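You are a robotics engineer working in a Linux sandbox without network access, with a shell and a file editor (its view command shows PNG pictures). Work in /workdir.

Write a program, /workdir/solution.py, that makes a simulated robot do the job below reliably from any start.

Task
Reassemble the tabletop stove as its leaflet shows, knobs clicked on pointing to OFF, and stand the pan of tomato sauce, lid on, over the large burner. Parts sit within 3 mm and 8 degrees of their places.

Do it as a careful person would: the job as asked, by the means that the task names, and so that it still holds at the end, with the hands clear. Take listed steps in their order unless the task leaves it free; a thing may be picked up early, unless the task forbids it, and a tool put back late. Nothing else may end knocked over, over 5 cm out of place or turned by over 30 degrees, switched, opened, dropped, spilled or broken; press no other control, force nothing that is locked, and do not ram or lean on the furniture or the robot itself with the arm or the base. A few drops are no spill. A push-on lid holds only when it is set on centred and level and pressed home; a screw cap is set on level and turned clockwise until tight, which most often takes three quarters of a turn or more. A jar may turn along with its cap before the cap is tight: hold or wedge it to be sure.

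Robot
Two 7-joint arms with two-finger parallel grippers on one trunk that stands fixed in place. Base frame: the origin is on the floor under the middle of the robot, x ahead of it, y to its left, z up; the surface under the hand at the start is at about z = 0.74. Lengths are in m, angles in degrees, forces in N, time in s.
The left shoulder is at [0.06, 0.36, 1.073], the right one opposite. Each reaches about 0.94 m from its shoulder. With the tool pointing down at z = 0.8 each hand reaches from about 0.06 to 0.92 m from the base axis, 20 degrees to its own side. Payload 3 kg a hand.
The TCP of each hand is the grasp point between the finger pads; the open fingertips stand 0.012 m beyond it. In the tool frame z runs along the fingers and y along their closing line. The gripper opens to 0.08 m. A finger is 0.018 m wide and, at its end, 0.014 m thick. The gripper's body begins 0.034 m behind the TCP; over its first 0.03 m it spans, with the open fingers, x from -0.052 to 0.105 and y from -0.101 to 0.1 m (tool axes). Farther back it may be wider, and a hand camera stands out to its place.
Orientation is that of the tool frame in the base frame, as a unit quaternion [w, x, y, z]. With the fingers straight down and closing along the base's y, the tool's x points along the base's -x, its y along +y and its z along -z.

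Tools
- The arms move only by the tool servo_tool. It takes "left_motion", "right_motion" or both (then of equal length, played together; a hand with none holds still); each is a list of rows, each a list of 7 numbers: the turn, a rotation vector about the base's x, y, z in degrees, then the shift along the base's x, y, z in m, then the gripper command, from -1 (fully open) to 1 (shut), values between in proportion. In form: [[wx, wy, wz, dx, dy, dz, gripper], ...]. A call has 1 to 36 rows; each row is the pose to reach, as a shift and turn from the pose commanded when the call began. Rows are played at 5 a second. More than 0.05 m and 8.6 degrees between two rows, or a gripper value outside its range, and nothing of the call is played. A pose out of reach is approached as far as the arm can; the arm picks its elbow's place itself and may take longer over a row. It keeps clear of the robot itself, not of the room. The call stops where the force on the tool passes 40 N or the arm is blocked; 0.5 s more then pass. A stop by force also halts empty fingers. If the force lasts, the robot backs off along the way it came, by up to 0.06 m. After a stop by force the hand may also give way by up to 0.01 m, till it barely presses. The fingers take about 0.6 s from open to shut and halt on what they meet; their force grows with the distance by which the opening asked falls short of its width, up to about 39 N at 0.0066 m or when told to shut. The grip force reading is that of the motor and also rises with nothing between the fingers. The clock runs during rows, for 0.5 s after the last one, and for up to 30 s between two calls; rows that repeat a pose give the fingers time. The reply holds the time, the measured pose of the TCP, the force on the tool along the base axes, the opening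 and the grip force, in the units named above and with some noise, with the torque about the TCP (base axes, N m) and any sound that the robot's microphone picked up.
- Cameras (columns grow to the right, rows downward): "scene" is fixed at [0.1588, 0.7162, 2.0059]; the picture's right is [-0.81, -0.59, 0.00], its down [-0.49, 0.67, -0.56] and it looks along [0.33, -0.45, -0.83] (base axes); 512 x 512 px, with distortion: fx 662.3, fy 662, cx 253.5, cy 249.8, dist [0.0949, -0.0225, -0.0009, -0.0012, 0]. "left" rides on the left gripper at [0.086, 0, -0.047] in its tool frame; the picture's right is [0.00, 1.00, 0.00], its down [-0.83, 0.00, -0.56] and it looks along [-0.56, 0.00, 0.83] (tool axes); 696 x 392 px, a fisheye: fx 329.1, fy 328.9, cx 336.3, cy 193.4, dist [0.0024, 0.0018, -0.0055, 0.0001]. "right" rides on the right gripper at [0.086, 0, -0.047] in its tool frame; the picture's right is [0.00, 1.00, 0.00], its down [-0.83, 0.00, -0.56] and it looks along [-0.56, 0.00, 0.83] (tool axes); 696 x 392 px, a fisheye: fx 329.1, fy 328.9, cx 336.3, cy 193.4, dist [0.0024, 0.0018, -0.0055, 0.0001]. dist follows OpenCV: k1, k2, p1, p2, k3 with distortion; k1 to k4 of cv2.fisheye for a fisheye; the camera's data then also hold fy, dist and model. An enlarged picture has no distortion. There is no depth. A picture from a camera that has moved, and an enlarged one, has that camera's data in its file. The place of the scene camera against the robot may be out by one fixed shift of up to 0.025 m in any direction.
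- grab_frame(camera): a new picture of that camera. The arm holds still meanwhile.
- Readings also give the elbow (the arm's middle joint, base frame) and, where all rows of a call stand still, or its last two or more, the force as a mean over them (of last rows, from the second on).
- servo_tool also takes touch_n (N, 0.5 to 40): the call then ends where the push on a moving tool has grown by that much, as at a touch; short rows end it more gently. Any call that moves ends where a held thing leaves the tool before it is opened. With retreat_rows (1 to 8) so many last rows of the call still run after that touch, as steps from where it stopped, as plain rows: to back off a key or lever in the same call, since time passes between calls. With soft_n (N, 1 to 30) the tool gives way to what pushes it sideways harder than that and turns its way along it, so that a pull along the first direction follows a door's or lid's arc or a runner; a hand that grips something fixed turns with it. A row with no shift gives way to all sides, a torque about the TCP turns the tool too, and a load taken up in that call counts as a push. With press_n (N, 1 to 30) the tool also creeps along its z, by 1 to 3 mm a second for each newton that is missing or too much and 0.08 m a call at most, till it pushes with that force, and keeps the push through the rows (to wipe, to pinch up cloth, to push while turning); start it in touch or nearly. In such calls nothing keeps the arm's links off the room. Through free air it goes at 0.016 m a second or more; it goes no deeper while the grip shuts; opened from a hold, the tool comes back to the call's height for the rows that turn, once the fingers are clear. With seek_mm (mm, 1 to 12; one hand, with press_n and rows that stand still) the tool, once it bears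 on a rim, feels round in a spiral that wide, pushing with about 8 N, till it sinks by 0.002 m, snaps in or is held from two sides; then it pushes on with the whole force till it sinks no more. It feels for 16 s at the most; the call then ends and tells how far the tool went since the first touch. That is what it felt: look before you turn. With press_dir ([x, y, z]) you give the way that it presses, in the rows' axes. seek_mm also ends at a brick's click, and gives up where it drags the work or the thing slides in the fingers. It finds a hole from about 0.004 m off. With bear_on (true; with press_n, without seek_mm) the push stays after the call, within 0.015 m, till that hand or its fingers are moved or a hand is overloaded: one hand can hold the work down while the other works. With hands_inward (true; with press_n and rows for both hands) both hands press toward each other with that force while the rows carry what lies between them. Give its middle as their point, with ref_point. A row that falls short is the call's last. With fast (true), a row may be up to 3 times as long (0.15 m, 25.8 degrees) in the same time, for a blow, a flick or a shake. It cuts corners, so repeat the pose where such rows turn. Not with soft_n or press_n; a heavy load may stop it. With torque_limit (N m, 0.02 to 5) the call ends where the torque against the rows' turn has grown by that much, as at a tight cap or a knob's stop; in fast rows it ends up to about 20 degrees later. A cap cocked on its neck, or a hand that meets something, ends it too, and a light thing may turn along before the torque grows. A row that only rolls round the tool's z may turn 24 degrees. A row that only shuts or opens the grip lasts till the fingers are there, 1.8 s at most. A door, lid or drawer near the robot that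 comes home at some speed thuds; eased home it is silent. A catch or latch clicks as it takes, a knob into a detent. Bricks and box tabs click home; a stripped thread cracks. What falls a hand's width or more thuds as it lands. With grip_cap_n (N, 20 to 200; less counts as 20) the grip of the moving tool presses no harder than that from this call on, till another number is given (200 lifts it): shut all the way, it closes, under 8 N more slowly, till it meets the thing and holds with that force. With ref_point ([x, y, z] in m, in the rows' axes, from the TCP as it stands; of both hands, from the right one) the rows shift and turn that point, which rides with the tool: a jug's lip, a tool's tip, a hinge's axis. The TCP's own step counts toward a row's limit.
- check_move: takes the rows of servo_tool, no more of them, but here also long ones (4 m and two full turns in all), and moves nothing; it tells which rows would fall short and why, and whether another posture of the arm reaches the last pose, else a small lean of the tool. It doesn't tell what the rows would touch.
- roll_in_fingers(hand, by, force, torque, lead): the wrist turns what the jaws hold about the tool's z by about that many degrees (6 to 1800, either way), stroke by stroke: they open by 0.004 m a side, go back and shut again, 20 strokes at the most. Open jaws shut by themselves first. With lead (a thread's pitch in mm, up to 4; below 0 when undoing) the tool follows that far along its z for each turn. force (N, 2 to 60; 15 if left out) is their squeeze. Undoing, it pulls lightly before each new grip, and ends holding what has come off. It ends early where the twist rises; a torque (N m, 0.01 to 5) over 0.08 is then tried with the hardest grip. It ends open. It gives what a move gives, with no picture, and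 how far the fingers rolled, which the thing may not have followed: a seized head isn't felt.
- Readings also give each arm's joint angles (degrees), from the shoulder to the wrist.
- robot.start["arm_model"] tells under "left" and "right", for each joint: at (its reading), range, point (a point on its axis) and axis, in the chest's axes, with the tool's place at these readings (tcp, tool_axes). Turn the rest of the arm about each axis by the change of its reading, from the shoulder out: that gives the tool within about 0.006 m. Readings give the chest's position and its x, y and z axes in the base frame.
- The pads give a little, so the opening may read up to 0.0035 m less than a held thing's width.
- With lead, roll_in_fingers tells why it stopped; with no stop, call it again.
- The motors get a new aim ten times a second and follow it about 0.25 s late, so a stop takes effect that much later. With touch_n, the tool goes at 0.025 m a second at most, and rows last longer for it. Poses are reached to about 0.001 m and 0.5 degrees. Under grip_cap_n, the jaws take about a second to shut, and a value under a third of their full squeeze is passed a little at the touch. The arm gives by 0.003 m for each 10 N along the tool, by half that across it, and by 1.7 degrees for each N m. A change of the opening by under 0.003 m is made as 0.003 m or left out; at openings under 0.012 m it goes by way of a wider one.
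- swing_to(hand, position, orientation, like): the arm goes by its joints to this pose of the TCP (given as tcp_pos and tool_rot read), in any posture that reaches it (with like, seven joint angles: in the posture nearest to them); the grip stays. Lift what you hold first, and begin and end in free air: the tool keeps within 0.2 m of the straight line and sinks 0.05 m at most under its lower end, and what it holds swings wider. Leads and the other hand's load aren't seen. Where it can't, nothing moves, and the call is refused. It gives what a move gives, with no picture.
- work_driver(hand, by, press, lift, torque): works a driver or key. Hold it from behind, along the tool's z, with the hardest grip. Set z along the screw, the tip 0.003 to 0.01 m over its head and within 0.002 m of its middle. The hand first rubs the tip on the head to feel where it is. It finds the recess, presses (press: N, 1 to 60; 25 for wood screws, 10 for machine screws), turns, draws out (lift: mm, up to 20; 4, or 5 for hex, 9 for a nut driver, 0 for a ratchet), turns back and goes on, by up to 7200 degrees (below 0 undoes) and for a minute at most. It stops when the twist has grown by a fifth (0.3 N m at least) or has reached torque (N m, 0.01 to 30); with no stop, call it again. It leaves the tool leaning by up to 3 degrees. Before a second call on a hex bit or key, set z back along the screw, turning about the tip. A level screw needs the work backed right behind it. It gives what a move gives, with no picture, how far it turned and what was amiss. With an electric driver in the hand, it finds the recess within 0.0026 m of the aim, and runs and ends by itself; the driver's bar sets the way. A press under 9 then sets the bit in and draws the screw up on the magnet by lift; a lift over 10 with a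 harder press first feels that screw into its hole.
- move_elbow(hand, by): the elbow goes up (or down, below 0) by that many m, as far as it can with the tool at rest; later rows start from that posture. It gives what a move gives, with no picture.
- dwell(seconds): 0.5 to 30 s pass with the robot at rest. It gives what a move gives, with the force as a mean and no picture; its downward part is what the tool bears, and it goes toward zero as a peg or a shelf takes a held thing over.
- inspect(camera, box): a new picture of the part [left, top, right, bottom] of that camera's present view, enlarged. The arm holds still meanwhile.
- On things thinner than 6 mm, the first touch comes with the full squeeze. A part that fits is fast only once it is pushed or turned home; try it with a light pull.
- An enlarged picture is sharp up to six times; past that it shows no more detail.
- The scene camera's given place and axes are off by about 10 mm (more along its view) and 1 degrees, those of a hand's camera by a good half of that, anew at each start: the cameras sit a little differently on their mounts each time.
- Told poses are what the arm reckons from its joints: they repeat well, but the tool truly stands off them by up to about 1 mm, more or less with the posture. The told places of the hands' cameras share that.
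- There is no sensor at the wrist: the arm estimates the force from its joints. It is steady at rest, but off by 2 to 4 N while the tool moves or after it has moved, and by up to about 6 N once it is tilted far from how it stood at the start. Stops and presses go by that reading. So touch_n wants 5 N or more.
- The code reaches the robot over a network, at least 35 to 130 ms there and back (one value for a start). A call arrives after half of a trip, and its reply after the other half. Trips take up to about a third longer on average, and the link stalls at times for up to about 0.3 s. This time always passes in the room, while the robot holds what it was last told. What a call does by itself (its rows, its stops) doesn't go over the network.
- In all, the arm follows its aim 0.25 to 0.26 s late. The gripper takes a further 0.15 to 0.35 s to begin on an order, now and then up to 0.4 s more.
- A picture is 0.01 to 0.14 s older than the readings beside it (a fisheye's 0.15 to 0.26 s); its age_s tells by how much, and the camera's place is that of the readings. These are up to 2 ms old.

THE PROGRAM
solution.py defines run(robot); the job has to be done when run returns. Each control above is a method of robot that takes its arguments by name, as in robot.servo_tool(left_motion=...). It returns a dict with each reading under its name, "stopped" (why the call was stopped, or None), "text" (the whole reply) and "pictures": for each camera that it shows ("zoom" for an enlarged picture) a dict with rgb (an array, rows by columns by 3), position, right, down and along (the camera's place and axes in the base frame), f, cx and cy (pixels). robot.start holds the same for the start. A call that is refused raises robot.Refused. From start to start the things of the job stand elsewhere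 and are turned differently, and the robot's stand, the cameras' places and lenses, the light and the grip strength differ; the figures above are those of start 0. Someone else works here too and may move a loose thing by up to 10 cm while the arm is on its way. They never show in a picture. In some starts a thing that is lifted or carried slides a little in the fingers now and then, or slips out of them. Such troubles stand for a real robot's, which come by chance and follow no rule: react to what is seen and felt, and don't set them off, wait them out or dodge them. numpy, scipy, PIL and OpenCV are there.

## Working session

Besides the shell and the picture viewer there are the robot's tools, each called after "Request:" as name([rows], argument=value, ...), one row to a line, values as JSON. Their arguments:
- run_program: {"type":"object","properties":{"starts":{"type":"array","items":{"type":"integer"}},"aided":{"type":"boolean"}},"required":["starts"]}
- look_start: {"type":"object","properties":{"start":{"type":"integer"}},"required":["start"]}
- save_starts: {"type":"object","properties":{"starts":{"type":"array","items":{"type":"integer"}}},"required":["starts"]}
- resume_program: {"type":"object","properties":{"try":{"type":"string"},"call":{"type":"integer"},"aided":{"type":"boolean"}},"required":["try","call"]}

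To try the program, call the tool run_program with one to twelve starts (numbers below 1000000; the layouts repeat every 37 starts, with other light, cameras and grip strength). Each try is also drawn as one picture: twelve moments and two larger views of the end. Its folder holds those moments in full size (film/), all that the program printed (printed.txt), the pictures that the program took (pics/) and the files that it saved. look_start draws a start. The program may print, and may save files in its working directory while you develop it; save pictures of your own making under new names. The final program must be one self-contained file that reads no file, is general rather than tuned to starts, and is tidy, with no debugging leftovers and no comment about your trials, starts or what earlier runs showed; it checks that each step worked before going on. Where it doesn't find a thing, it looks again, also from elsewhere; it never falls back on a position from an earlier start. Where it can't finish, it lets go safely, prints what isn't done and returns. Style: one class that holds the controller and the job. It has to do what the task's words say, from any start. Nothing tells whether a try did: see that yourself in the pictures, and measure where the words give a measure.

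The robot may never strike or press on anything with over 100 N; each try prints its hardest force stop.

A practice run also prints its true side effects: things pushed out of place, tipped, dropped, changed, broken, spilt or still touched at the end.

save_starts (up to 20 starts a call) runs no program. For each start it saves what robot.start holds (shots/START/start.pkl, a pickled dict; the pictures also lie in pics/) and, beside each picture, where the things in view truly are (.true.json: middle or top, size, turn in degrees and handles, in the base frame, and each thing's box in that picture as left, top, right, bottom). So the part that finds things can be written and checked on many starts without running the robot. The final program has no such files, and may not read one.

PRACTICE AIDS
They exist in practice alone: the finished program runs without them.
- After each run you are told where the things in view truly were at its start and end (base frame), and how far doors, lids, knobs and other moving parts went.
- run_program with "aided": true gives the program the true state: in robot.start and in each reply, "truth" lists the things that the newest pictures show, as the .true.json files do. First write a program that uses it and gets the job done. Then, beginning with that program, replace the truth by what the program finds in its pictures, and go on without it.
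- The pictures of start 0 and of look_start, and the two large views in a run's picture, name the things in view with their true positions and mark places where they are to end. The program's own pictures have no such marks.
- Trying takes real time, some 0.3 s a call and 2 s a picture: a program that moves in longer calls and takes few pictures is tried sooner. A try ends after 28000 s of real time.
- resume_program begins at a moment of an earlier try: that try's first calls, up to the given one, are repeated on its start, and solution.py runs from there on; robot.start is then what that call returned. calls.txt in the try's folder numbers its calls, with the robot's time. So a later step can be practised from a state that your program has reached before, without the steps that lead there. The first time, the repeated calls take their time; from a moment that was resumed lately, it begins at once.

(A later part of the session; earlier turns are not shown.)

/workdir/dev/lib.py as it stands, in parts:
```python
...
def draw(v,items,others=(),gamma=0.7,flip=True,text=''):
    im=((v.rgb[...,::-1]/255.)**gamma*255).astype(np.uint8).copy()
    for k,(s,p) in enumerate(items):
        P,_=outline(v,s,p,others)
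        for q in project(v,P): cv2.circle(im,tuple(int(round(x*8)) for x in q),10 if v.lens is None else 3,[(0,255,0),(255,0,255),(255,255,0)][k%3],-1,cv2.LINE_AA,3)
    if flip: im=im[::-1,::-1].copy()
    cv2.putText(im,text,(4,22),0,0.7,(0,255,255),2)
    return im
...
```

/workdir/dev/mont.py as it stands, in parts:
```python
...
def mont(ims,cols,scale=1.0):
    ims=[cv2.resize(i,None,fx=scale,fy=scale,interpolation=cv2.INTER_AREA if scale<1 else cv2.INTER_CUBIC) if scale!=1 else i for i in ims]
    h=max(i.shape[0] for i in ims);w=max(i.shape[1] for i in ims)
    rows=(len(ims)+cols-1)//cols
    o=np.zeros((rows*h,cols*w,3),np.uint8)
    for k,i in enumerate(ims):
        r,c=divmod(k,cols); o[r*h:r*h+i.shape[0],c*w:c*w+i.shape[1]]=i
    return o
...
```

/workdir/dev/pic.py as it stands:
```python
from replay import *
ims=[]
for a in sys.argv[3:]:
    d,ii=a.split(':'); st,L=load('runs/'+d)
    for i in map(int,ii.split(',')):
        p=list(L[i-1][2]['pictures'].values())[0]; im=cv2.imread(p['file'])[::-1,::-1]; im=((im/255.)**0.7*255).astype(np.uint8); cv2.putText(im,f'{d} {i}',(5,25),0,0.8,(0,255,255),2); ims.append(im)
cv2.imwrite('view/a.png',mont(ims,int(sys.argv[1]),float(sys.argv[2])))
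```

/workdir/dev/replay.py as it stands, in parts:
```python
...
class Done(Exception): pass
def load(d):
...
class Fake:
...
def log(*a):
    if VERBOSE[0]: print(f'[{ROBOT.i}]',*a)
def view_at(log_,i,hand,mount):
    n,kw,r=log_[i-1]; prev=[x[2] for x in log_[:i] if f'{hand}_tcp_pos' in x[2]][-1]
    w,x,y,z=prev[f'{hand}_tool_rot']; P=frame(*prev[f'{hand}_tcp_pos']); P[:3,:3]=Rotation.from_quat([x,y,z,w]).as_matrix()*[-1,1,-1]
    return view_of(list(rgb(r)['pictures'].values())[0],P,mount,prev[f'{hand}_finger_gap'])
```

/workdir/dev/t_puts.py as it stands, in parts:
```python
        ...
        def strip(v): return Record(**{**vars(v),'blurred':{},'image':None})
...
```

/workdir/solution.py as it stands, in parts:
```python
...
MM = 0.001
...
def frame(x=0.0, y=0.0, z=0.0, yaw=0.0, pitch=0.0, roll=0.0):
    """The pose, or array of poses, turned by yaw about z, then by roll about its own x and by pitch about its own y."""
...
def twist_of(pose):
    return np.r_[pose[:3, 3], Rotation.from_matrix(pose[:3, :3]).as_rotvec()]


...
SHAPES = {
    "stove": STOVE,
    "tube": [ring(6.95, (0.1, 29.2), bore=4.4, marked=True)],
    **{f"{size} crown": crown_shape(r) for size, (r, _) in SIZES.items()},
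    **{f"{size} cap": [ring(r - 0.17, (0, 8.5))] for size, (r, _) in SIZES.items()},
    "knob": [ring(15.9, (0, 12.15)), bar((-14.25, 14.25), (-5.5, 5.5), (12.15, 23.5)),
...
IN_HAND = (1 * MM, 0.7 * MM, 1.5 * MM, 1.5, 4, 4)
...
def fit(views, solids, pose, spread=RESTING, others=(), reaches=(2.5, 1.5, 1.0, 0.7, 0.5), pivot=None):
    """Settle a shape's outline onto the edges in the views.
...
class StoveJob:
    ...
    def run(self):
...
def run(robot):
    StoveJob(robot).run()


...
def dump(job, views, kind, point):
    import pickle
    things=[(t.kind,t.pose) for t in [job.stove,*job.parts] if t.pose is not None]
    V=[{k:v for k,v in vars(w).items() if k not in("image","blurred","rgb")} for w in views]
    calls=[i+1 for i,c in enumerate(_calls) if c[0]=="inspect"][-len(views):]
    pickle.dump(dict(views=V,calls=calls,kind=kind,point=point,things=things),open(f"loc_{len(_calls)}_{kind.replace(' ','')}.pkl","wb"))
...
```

```bash
cd /workdir; sed -n 18,75p runs/020_start210/dbg.txt; cd dev; python3 pic.py 3 0.8 020_start210:184,186,190,194
```

```text
[40] found pan [ 839.5 -451.2  739.6  -93.5    0. ] 0.68 0.28
[40] found small crown [916.7 335.2 740.7  26.4   0. ] 0.74 0.26
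[40] 96s tube [829.5  81.  740.    0.    0. ] -> place left [-150.   20.    0.] [   0.661    0.041    0.823 -137.361   20.       0.   ] 1.8
[43]    above [829.3  81.3 739.5  -0.    0. ] 0.86 81 
[44]    short -0.1 off [-0.3 -0.1] push -1.0
[45]    close [829.3  81.5 740.   -0.    0.1] 0.93 81 off [-0.6 -0.   0.5]
[46]    gap 0.0132 of 0.014
[50]    hold [-0.  -0.1  0. ] [0.  0.  0.2] 0.93 50
[50]    base [-0.   0.3 -0.1] 0.83 237
[52]    hold [ 0.1  0.  -0. ] [-0. -0. -0.] 0.92 50
[52]    base [ 0.  -0.   0.1] 0.79 416
[54]    short 0.5 off [0.4 0.2] push -0.1
[58]    base [-0.2 -0.2  0.2] 0.82 269
[58]    CHECK tube [0.9 0.2 0.2] [ 0.2 -0.4  0. ] 0.86 61
[58] 151s tube [827.8   8.4 740.   -0.    0. ] -> place left [180.  25.   0.] [   0.667   -0.104    0.823 -167.447   25.007   -0.   ] 2.2
[61]    above [828.1   8.4 739.6  -0.    0. ] 0.8 80 
[62]    short 0.1 off [-0.4 -0.3] push 0.6
[63]    close [827.6   8.5 739.8  -0.    0.1] 0.94 80 off [ 0.1 -0.4  0.2]
[64]    gap 0.0132 of 0.014
[68]    hold [-0.2 -0.1  0.2] [-0.  0.  0.] 0.91 49
[68]    base [ 0.4  0.  -0.1] 0.81 197
[70]    hold [ 0. -0. -0.] [-0.  -0.1 -0. ] 0.93 50
[70]    base [0.1 0.1 0. ] 0.75 383
[72]    ! the force on the tool changed by as much as w None
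[72]    short 12.1 off [ 1.  -0.6] push 1.9
[74]    hold [-0.1  0.   0.1] [0. 0. 0.] 0.92 49
[76]    short 0.2 off [ 0.4 -0.5] push 2.2
[80]    base [ 0.  -0.2  0.1] 0.75 249
[80]    CHECK tube [ 0.6 -0.5  0.1] [-0.  -0.4  0. ] 0.82 61
[80] 183s tube [782.  -50.8 740.    0.    0. ] -> place right [150.   4.   0.] [  0.674  -0.248   0.821 142.448   4.009  -0.001] 1.6
[85]    above [781.4 -50.4 739.6   0.    0. ] 0.86 81 
[86]    short -0.2 off [-0.1  0.1] push -0.4
[87]    close [781.6 -50.7 739.8   0.    0.1] 0.91 81 off [-0.4  0.2  0.4]
[88]    gap 0.0132 of 0.014
[92]    hold [-0.1  0.2  0.1] [-0.1  0.1 -0.1] 0.91 53
[92]    base [0.8 0.3 0.2] 0.8 260
[94]    hold [-0.1 -0.   0. ] [-0.1  0.6 -0. ] 0.82 53
[94]    base [0.2 0.1 0. ] 0.77 449
[96]    short 0.1 off [0.3 0.1] push 1.6
[100]    base [-0.3  0.   0.1] 0.8 235
[100]    CHECK tube [ 0.2  0.1 -0.1] [-0.   0.1  0. ] 0.9 61
[100] 221s large crown [732.2 339.4 740.    4.1   0. ] -> place left [54.  4.  0.] [ 0.663  0.043  0.821 52.495  3.989 -0.004] 1.3
[104]    above [732.6 339.7 740.3   3.5   0. ] 0.72 346 
[105]    short 0.1 off [-0.  -0.1] push 1.7
[106]    close [732.3 339.8 740.1   3.5   0.2] 0.76 314 off [-0.1  0.4 -0.3]
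[107]    gap 0.0591 of 0.06
[111]    hold [-0.3 -0.1  0. ] [ 0.1  0.2 -0.1] 0.71 303
[111]    base [-0.9 -0.2 -0.5] 0.82 242
[113]    hold [ 0. -0.  0.] [ 0.  -0.  -0.1] 0.71 303
[113]    base [-0.1 -0.1  0.1] 0.8 443
[115]    short 0.0 off [ 0.3 -0.4] push -0.7
[119]    base [ 0.1 -0.3 -0.2] 0.78 136
[119]    CHECK large crown [ 0.7 -0.7 -0.1] [-0.2 -0.1  0. ] 0.66 309
[119] 258s medium crown [901.8 235.9 740.  -61.5   0. ] -> stopover left [168.  20.   0.] [   0.418   -0.123    0.756 -127.413   20.       0.   ] 4.7
[123]    above [902.6 236.1 740.1 -62.2   0. ] 0.72 290 
[124]    short 0.5 off [ 0.2 -0. ] push 3.3
[125]    close [902.5 236.1 740.1 -62.2   0. ] 0.82 268 off [ 0.5  0.  -0.4]
[126]    gap 0.0489 of 0.05Traceback (most recent call last):
  File "/workdir/dev/pic.py", line 4, in <module>
    d,ii=a.split(':'); st,L=load('runs/'+d)
                            ~~~~^^^^^^^^^^^
  File "/workdir/dev/replay.py", line 4, in load
    st,log=pickle.load(open(d+'/log.pkl','rb'))
                       ~~~~^^^^^^^^^^^^^^^^^^^
FileNotFoundError: [Errno 2] No such file or directory: 'runs/020_start210/log.pkl'
```

View /workdir/view/a.png

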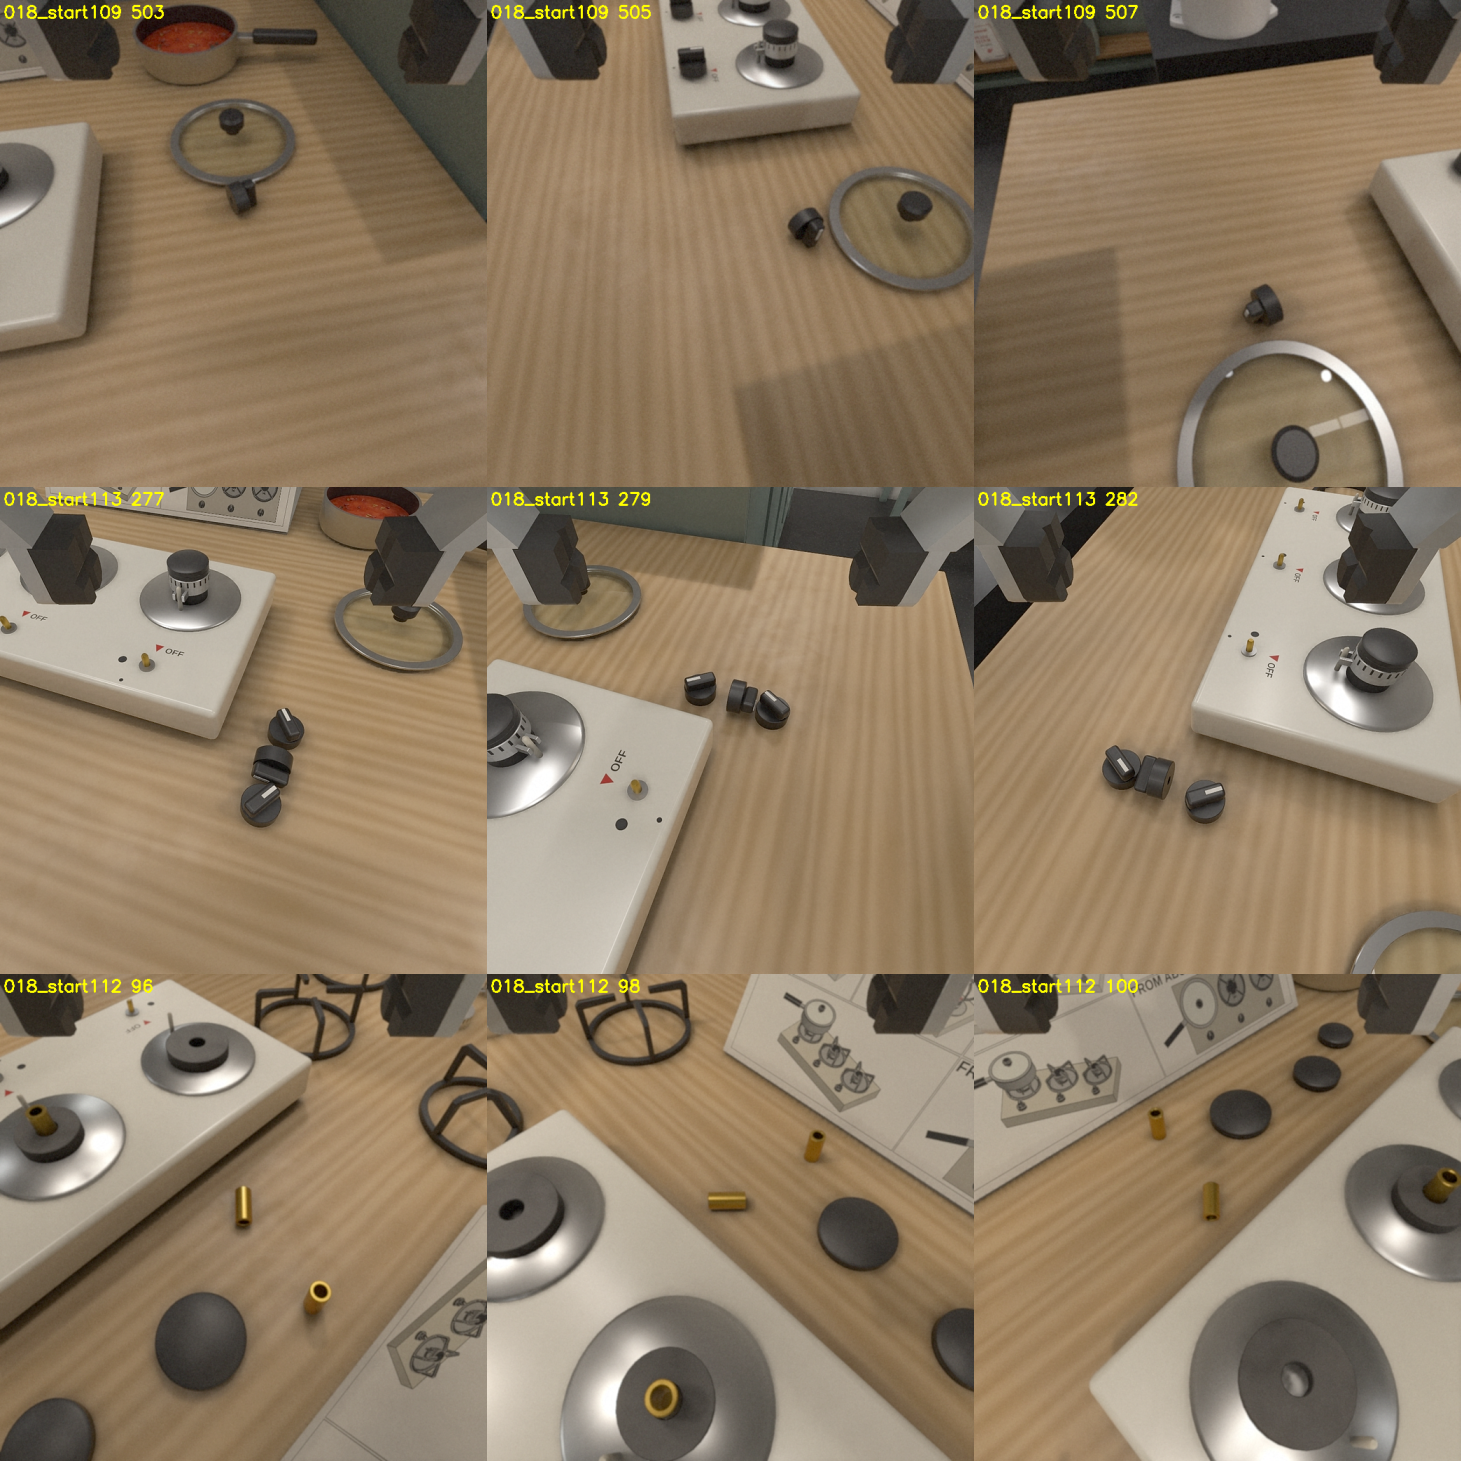

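```bash
cd /workdir; python3 dev/pic.py 3 0.95 020_start210:178,184,186,190,194,100
```

```text
(no output)
```

View /workdir/view/a.png

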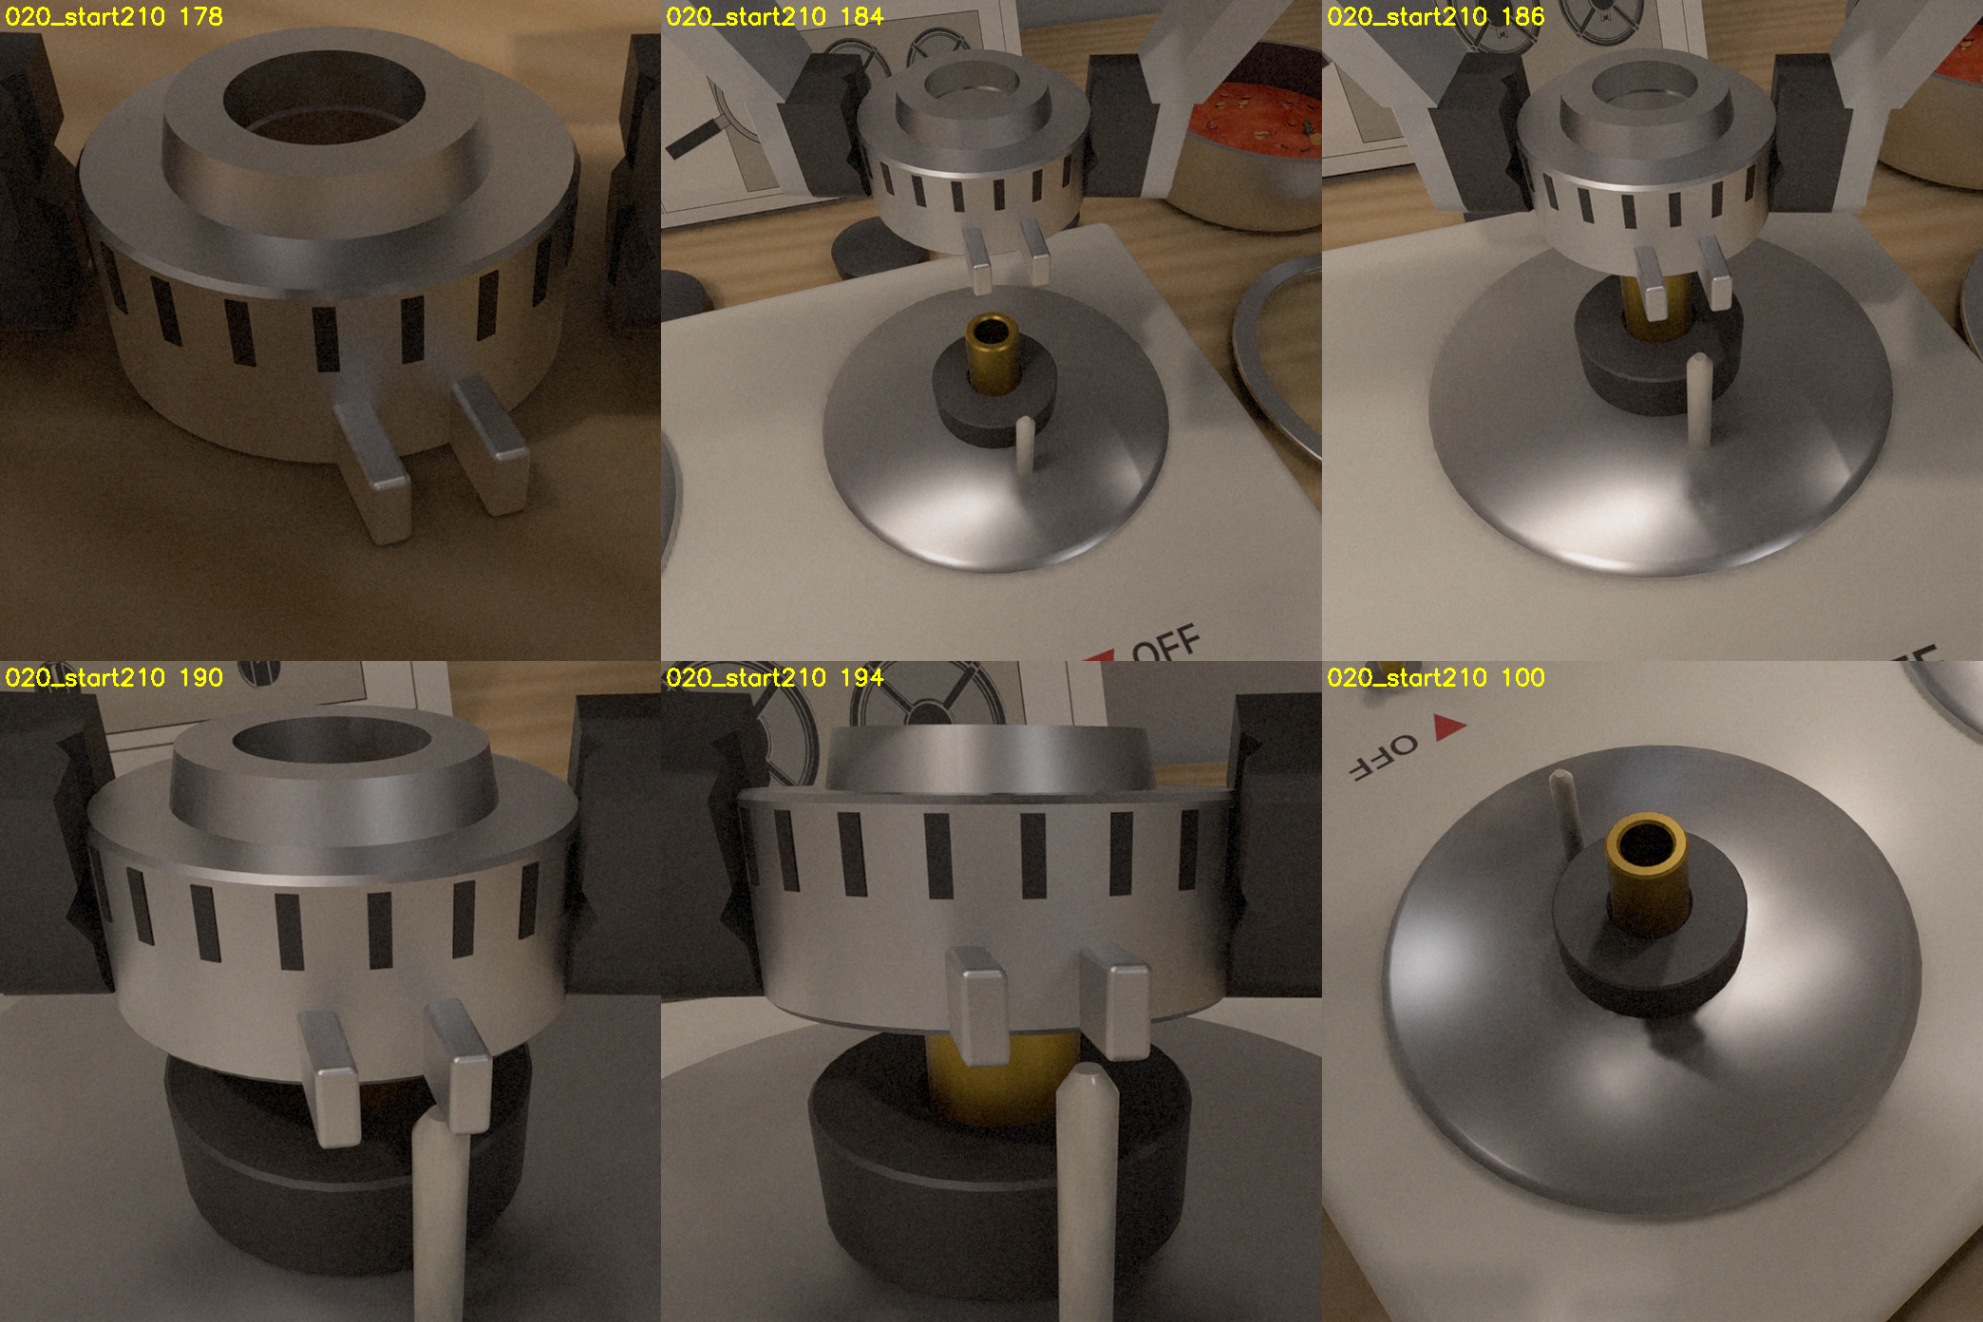

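```bash
cd /workdir; cat dev/trace.py; cat dev/pic.py; cat dev/ed.py
```

```text
import pickle,sys,numpy as np
st,log=pickle.load(open(sys.argv[1]+'/log.pkl','rb')); a,b=int(sys.argv[2]),int(sys.argv[3]); name=sys.argv[4] if len(sys.argv)>4 else '@'
for i in range(a,b+1):
    n,kw,r=log[i-1]; h=[k[:-7] for k in kw if k.endswith('_motion')]
    if h:
        h=h[0]; print(i,r['time_s'],h[0],len(kw[h+'_motion']),np.round(np.array(kw[h+'_motion'][-1][3:6])*1000).astype(int).tolist(),r[h+'_tcp_pos'],'gap',r[h+'_finger_gap'],r[h+'_grip_force'],'Fz',r[h+'_contact_force'][2],(r['stopped'] or '')[:60],r.get('heard',''))
    else: print(i,n,[(t['centre'],t['yaw'],t['tilt']) for t in r.get('truth',[]) if name in t['name']])
from replay import *
ims=[]
for a in sys.argv[3:]:
    d,ii=a.split(':'); st,L=load('runs/'+d)
    for i in map(int,ii.split(',')):
        p=list(L[i-1][2]['pictures'].values())[0]; im=cv2.imread(p['file'])[::-1,::-1]; im=((im/255.)**0.7*255).astype(np.uint8); cv2.putText(im,f'{d} {i}',(5,25),0,0.8,(0,255,255),2); ims.append(im)
cv2.imwrite('view/a.png',mont(ims,int(sys.argv[1]),float(sys.argv[2])))
class F:
    def __init__(s,p): s.p='/workdir/src/'+p; s.s=open(s.p).read()
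    def rep(s,a,b,cnt=1):
        assert s.s.count(a)==cnt,(s.s.count(a),a); s.s=s.s.replace(a,b); return s
    def between(s,a,b,new):
        i=s.s.index(a); j=s.s.index(b,i) if b else len(s.s); s.s=s.s[:i]+new+s.s[j:]; return s
    def __enter__(s): return s
    def __exit__(s,t,*a):
        if t is None: open(s.p,'w').write(s.s)
```

```bash
cd /workdir; cat > dev/state.py <<'EOF'
"""Replay a run up to a call with the run's own code and pickle the job state."""
import sys, types, pickle, glob, cv2, os
sys.path.insert(0,'/workdir/dev')
from replay import Fake, Done, load, rgb
def state(d, stop):
    f=f'/workdir/view/state_{os.path.basename(d)}_{stop}.pkl'
    if os.path.exists(f): return pickle.load(open(f,'rb'))
    src=open(d+'/solution.py').read().split('# ---- development only')[0]
    m={}; exec(src,m); m['log']=lambda *a:None; m['dump']=lambda *a:None; m['show']=lambda p:0
    R=Fake(d,stop); job=m['StoveJob'](R); R.job=job
    try: job.run()
    except Done: pass
    S={k:v for k,v in vars(job).items() if k!='robot'}; S['readings']={k:v for k,v in S['readings'].items() if k!='pictures'}
    pickle.dump(S,open(f,'wb')); return S
EOF
cat > dev/t_210.py <<'EOF'
from replay import *
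from state import state
d='/workdir/runs/020_start210'
S=state(d,183); st,L=load(d)
m=S['mount']['right']; hold=S['held'].pose; sol=SHAPES['small crown']
ims=[]
for i in (178,184,186):
    v=view_at(L,i,'right',m)
    P=v.hand@hold if i>178 else S['held'].origin
    ims.append(draw(v,[(sol,P)],text=str(i)))
    for t in range(-15,16,3):
        f=fit([v],sol,P@frame(yaw=t),IN_HAND,pivot=v.hand); print(i,t,round(f.found,2),f.points,np.degrees(twist_of(inv(P)@f.pose)[3:]).round(1))
cv2.imwrite('/workdir/view/a.png',mont(ims,3,0.95))
EOF
cd dev; python3 t_210.py; cd ..; python3 dev/trace.py runs/020_start210 177 186
```

```text
178 -15 0.78 236 [ -0.1   0.  -15.1]
178 -12 0.77 235 [ -0.1   0.1 -12.8]
178 -9 0.78 240 [-0.1  0.1 -7.4]
178 -6 0.78 236 [-0.1  0.  -6.1]
178 -3 0.8 234 [-0.1 -0.  -0.1]
178 0 0.81 234 [-0.1 -0.  -0. ]
178 3 0.81 234 [-0.  -0.1  0. ]
178 6 0.77 234 [-0.1  0.1  6.3]
178 9 0.76 235 [-0.1  0.1  7.2]
178 12 0.77 234 [-0.1  0.1 12. ]
178 15 0.78 236 [-0.  -0.  14.2]
184 -15 0.64 214 [  0.2  -0.1 -13. ]
184 -12 0.66 209 [  0.2  -0.1 -12.5]
184 -9 0.73 217 [ 0.2 -0.2 -6.5]
184 -6 0.73 217 [ 0.2 -0.2 -6.5]
184 -3 0.72 217 [ 0.3 -0.2 -6.5]
184 0 0.64 214 [ 0.1 -0.1 -0.2]
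184 3 0.63 217 [ 0.1 -0.1  2.8]
184 6 0.63 216 [ 0.1 -0.1  6.6]
184 9 0.62 214 [ 0.2 -0.2 10.4]
184 12 0.63 215 [ 0.1 -0.2 12. ]
184 15 0.63 214 [ 0.1 -0.2 15.2]
186 -15 0.66 214 [  0.2  -0.1 -13.2]
186 -12 0.67 214 [  0.2  -0.1 -12.8]
186 -9 0.72 217 [ 0.2 -0.2 -6.7]
186 -6 0.72 216 [ 0.2 -0.2 -6.6]
186 -3 0.73 216 [ 0.3 -0.2 -6.6]
186 0 0.65 215 [ 0.1 -0.1  0.3]
186 3 0.66 217 [ 0.2 -0.1  2.6]
186 6 0.65 214 [ 0.2 -0.1  4.8]
186 9 0.63 214 [ 0.2 -0.2  9.9]
186 12 0.65 216 [ 0.1 -0.2 12.3]
186 15 0.64 215 [ 0.  -0.2 15.2]
177 432.5 r 16 [2, 0, -70] [0.4216, 0.0398, 0.7541] gap 0.0483 0.1 Fz -0.9  
178 inspect []
179 433.5 r 1 [-1, 0, 0] [0.4195, 0.0394, 0.7542] gap 0.0483 0.1 Fz -1.5  
180 435.1 r 3 [0, 0, 0] [0.4196, 0.0392, 0.7543] gap 0.0392 37.7 Fz -1.6  
181 436.1 r 2 [0, 0, 20] [0.4195, 0.0392, 0.7744] gap 0.0392 38.0 Fz -1.4  
182 437.4 r 3 [0, 0, 75] [0.4198, 0.0388, 0.8492] gap 0.0392 38.3 Fz -1.0  
183 441.0 r 15 [255, -287, 29] [0.6745, -0.247, 0.878] gap 0.0389 38.1 Fz 0.4  
184 inspect []
185 443.4 r 6 [0, 0, -32] [0.6744, -0.248, 0.8468] gap 0.0389 38.0 Fz 0.3  
186 inspect []
```

View /workdir/view/a.png

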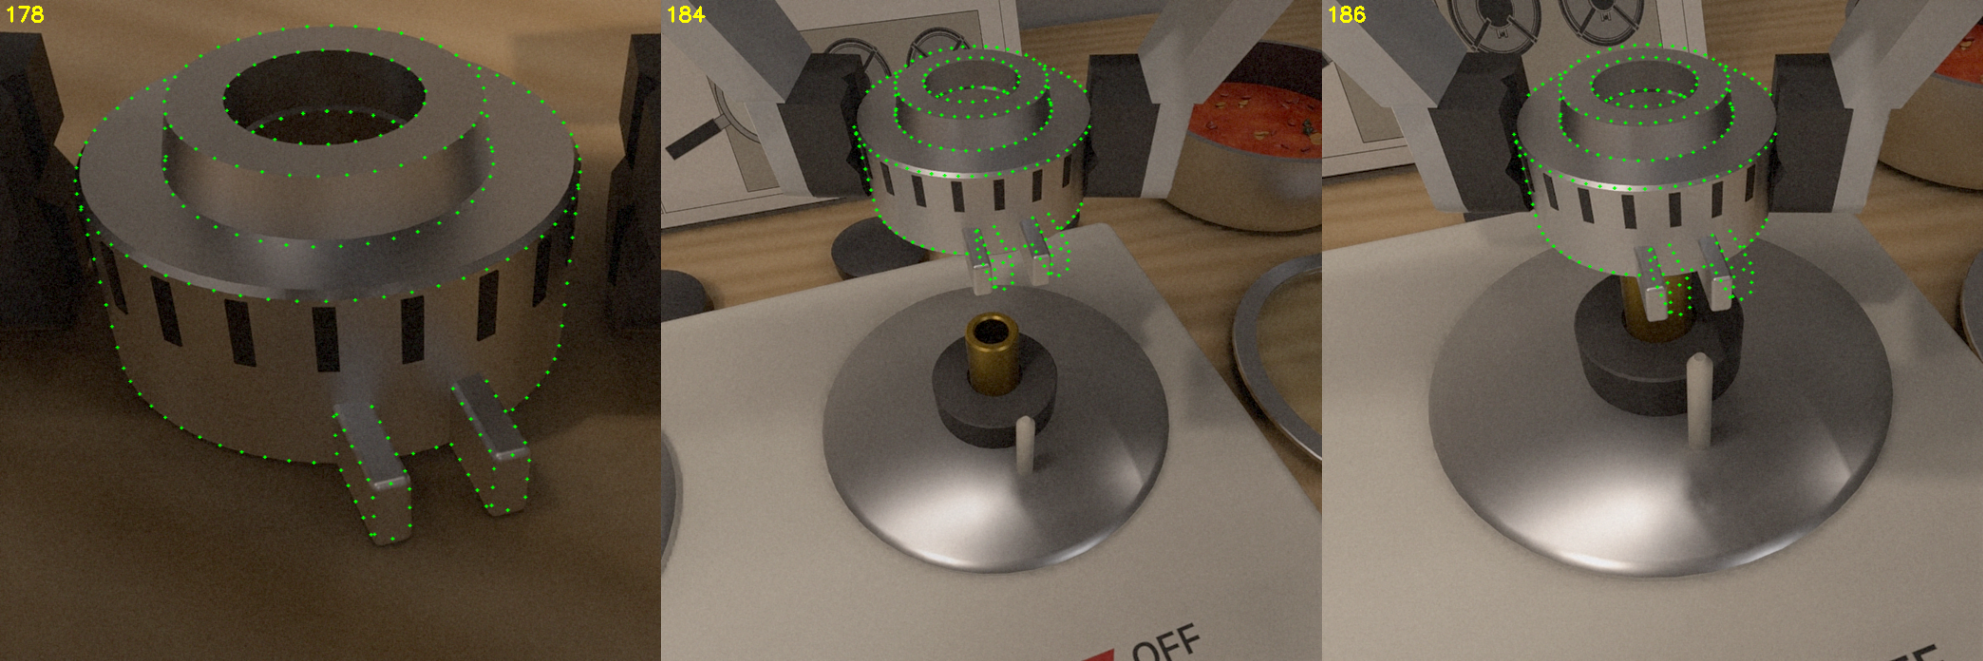

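```bash
cd /workdir; cat > dev/holds.py <<'EOF'
"""Collect (run, call, hand, mount, kind, hold) for every first in-hand look, from the logs."""
from replay import *
import re, os
def mounts(d):
    f=d+'/mounts.pkl'
    if not os.path.exists(f):
        src=open(d+'/solution.py').read().split('# ---- development only')[0]
        m={}; exec(src,m); m['log']=lambda *a:None; m['show']=lambda p:0
        R=Fake(d,60); job=m['StoveJob'](R); R.job=job
        def stop(*a): raise Done()
        job.detect=stop
        try: job.run()
        except Done: pass
        pickle.dump(job.mount,open(f,'wb'))
    return pickle.load(open(f,'rb'))
def hand_pose(r,h):
    w,x,y,z=r[f'{h}_tool_rot']; P=frame(*r[f'{h}_tcp_pos']); P[:3,:3]=Rotation.from_quat([x,y,z,w]).as_matrix()*[-1,1,-1]; return P
def holds(d):
    st,L=load(d); M=mounts(d); kind=None
    for l in open(d+'/dbg.txt'):
        if l[0]!='[': continue
        i=int(l[1:].split(']')[0]); rest=l.split(']',1)[1]
        if m:=re.match(r' \d+s ([a-z ]+) \[.*-> \w+ (\w+)',rest): kind,hand=m.groups()
        if rest.strip().startswith('close'):
            x=[float(v) for v in re.findall(r'-?\d+\.?\d*',rest)]; P=frame(*np.multiply(x[:3],MM),x[3])
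        if rest.strip().startswith('gap'):
            hold=inv(hand_pose(L[i-1][2],hand))@P; first=True
        if rest.strip().startswith('hold') and first:
            first=False; yield kind,i,hold,(lambda i=i,hand=hand:view_at(L,i,hand,M[hand]))
if __name__=='__main__':
    for d in sys.argv[1:]:
        if os.path.exists(d+'/log.pkl'): mounts(d)
EOF
cd dev; (python3 holds.py ../runs/020_start* &  python3 holds.py ../runs/017_start* ../runs/015_start*; wait); cd ..; grep -B6 -A3 "^\[130\]" runs/020_start168/dbg.txt; grep -B6 -A3 "^\[187\]" runs/020_start201/dbg.txt;  grep -B6 -A3 "^\[127\]" runs/020_start206/dbg.txt
```

```text
Setback: the right camera cannot make out the stove.
Setback: the right camera cannot make out the stove.
[124]    hold [-0.9  0.   0.1] [ 0.  -0.4  0.4] 0.68 203
[124]    base [-0.3  0.1  0.3] 0.82 242
[126]    hold [-0.1  0.   0.1] [-0.2  0.1 -0.1] 0.68 203
[126]    base [ 0.3  0.1 -0.6] 0.67 458
[128]    ! the force on the tool changed by as much as w None
[128]    short 16.8 off [ 1.4 -0. ] push -1.8
[130]    hold [ 0.6 -0.   0.4] [ 0.1  7.3 -0.3] 0.68 189
[132]    short 2.6 off [ 0.4 -0.4] push 4.5
[135]    hold [-0.1 -0.   0. ] [-0.1  0.1 -0.2] 0.69 189
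[137]    short 2.9 off [-0.1  0.5] push 5.3
[181]    hold [-0.2  0.  -0.1] [ 0.  -0.2  0.4] 0.67 216
[181]    base [ 0.6 -0.2 -0.2] 0.83 222
[183]    hold [-0. -0. -0.] [-0.1  0.1 -0.3] 0.67 216
[183]    base [-0.   0.  -0.1] 0.81 420
[185]    ! the force on the tool changed by as much as w None
[185]    short 16.6 off [ 0.7 -0.1] push 0.7
[187]    hold [0.4 0.  0.2] [-0.5  5.6  1.2] 0.71 207
[189]    short 0.4 off [ 0.1 -0.2] push 3.0
[193]    base [-0.1 -0.  -0.1] 0.78 160
[193]    CHECK small crown [0.1 0.1 0.3] [0.2 0.  0.4] 0.61 228
[121]    hold [-0.1 -0.   0.4] [ 0.   0.2 -0.1] 0.67 300
[121]    base [-0.3  0.  -0. ] 0.79 239
[123]    hold [-0.1 -0.   0. ] [-0.   0.1 -0. ] 0.66 300
[123]    base [-0.1  0.1  0.1] 0.77 438
[125]    ! the force on the tool changed by as much as w None
[125]    short 17.0 off [ 0.2 -0.1] push -0.7
[127]    hold [0.6 0.1 0.2] [-1.2  8.3  1. ] 0.72 284
[129]    short 3.0 off [ 0.5 -0.7] push 7.6
[132]    hold [ 0.  0. -0.] [-0.1  0.1 -0. ] 0.7 284
[134]    short 3.1 off [0.3 1. ] push 6.1
```

```bash
cd /workdir; sed -n '/^\[132\]/,/^\[150\]/p' runs/020_start168/dbg.txt | head -14; echo;  sed -n '/^\[129\]/,/^\[150\]/p' runs/020_start206/dbg.txt | head -14; python3 dev/pic.py 3 0.8 020_start168:126,130,135 020_start206:123,127,132
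```

```text
[132]    short 2.6 off [ 0.4 -0.4] push 4.5
[135]    hold [-0.1 -0.   0. ] [-0.1  0.1 -0.2] 0.69 189
[137]    short 2.9 off [-0.1  0.5] push 5.3
[140]    hold [ 0.   0.  -0.1] [-0.   0.1  0.1] 0.7 189
[142]    short 0.9 off [ 0.4 -0.9] push 3.3
[146]    base [-0.3  0.1 -0.2] 0.72 156
[146]    CHECK small crown [ 0.2 -0.6  0.4] [ 0.1  0.  -2. ] 0.65 228
[146] 302s medium crown [935.7 276.  740.   -0.7   0. ] -> stopover left [-161.   40.    0.] [   0.413   -0.102    0.757 -165.334   40.       0.   ] 5.3
[149]    above [936.1 276.4 740.5  -1.7   0. ] 0.83 269 
[150]    short 0.3 off [0.1 0.3] push 0.0

[129]    short 3.0 off [ 0.5 -0.7] push 7.6
[132]    hold [ 0.  0. -0.] [-0.1  0.1 -0. ] 0.7 284
[134]    short 3.1 off [0.3 1. ] push 6.1
[137]    hold [-0.  0.  0.] [0.  0.1 0.1] 0.68 284
[139]    short 0.5 off [-0.2 -0.4] push 3.5
[143]    base [-0.3  0.   0.1] 0.73 140
[143]    CHECK large crown [-0.1  0.2  0. ] [ 0.1  0.  -1.3] 0.6 310
[143] 287s medium crown [791.2 318.9 740.   -3.5   0. ] -> place left [47.  4.  0.] [ 0.652 -0.104  0.821 51.802  3.971  0.031] 1.4
[146]    above [791.8 318.5 740.7  -4.    0. ] 0.7 305 
[147]    short -0.1 off [0.2 0.1] push -1.1
[148]    close [791.7 318.6 740.7  -3.7   0.1] 0.78 270 off [-0.2  0.2  0. ]
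[149]    gap 0.0492 of 0.05
[153]    hold [-0.1 -0.  -0.1] [ 0.1  0.1 -0. ] 0.71 260
[153]    base [ 0.6 -0.3 -0.2] 0.81 255
```

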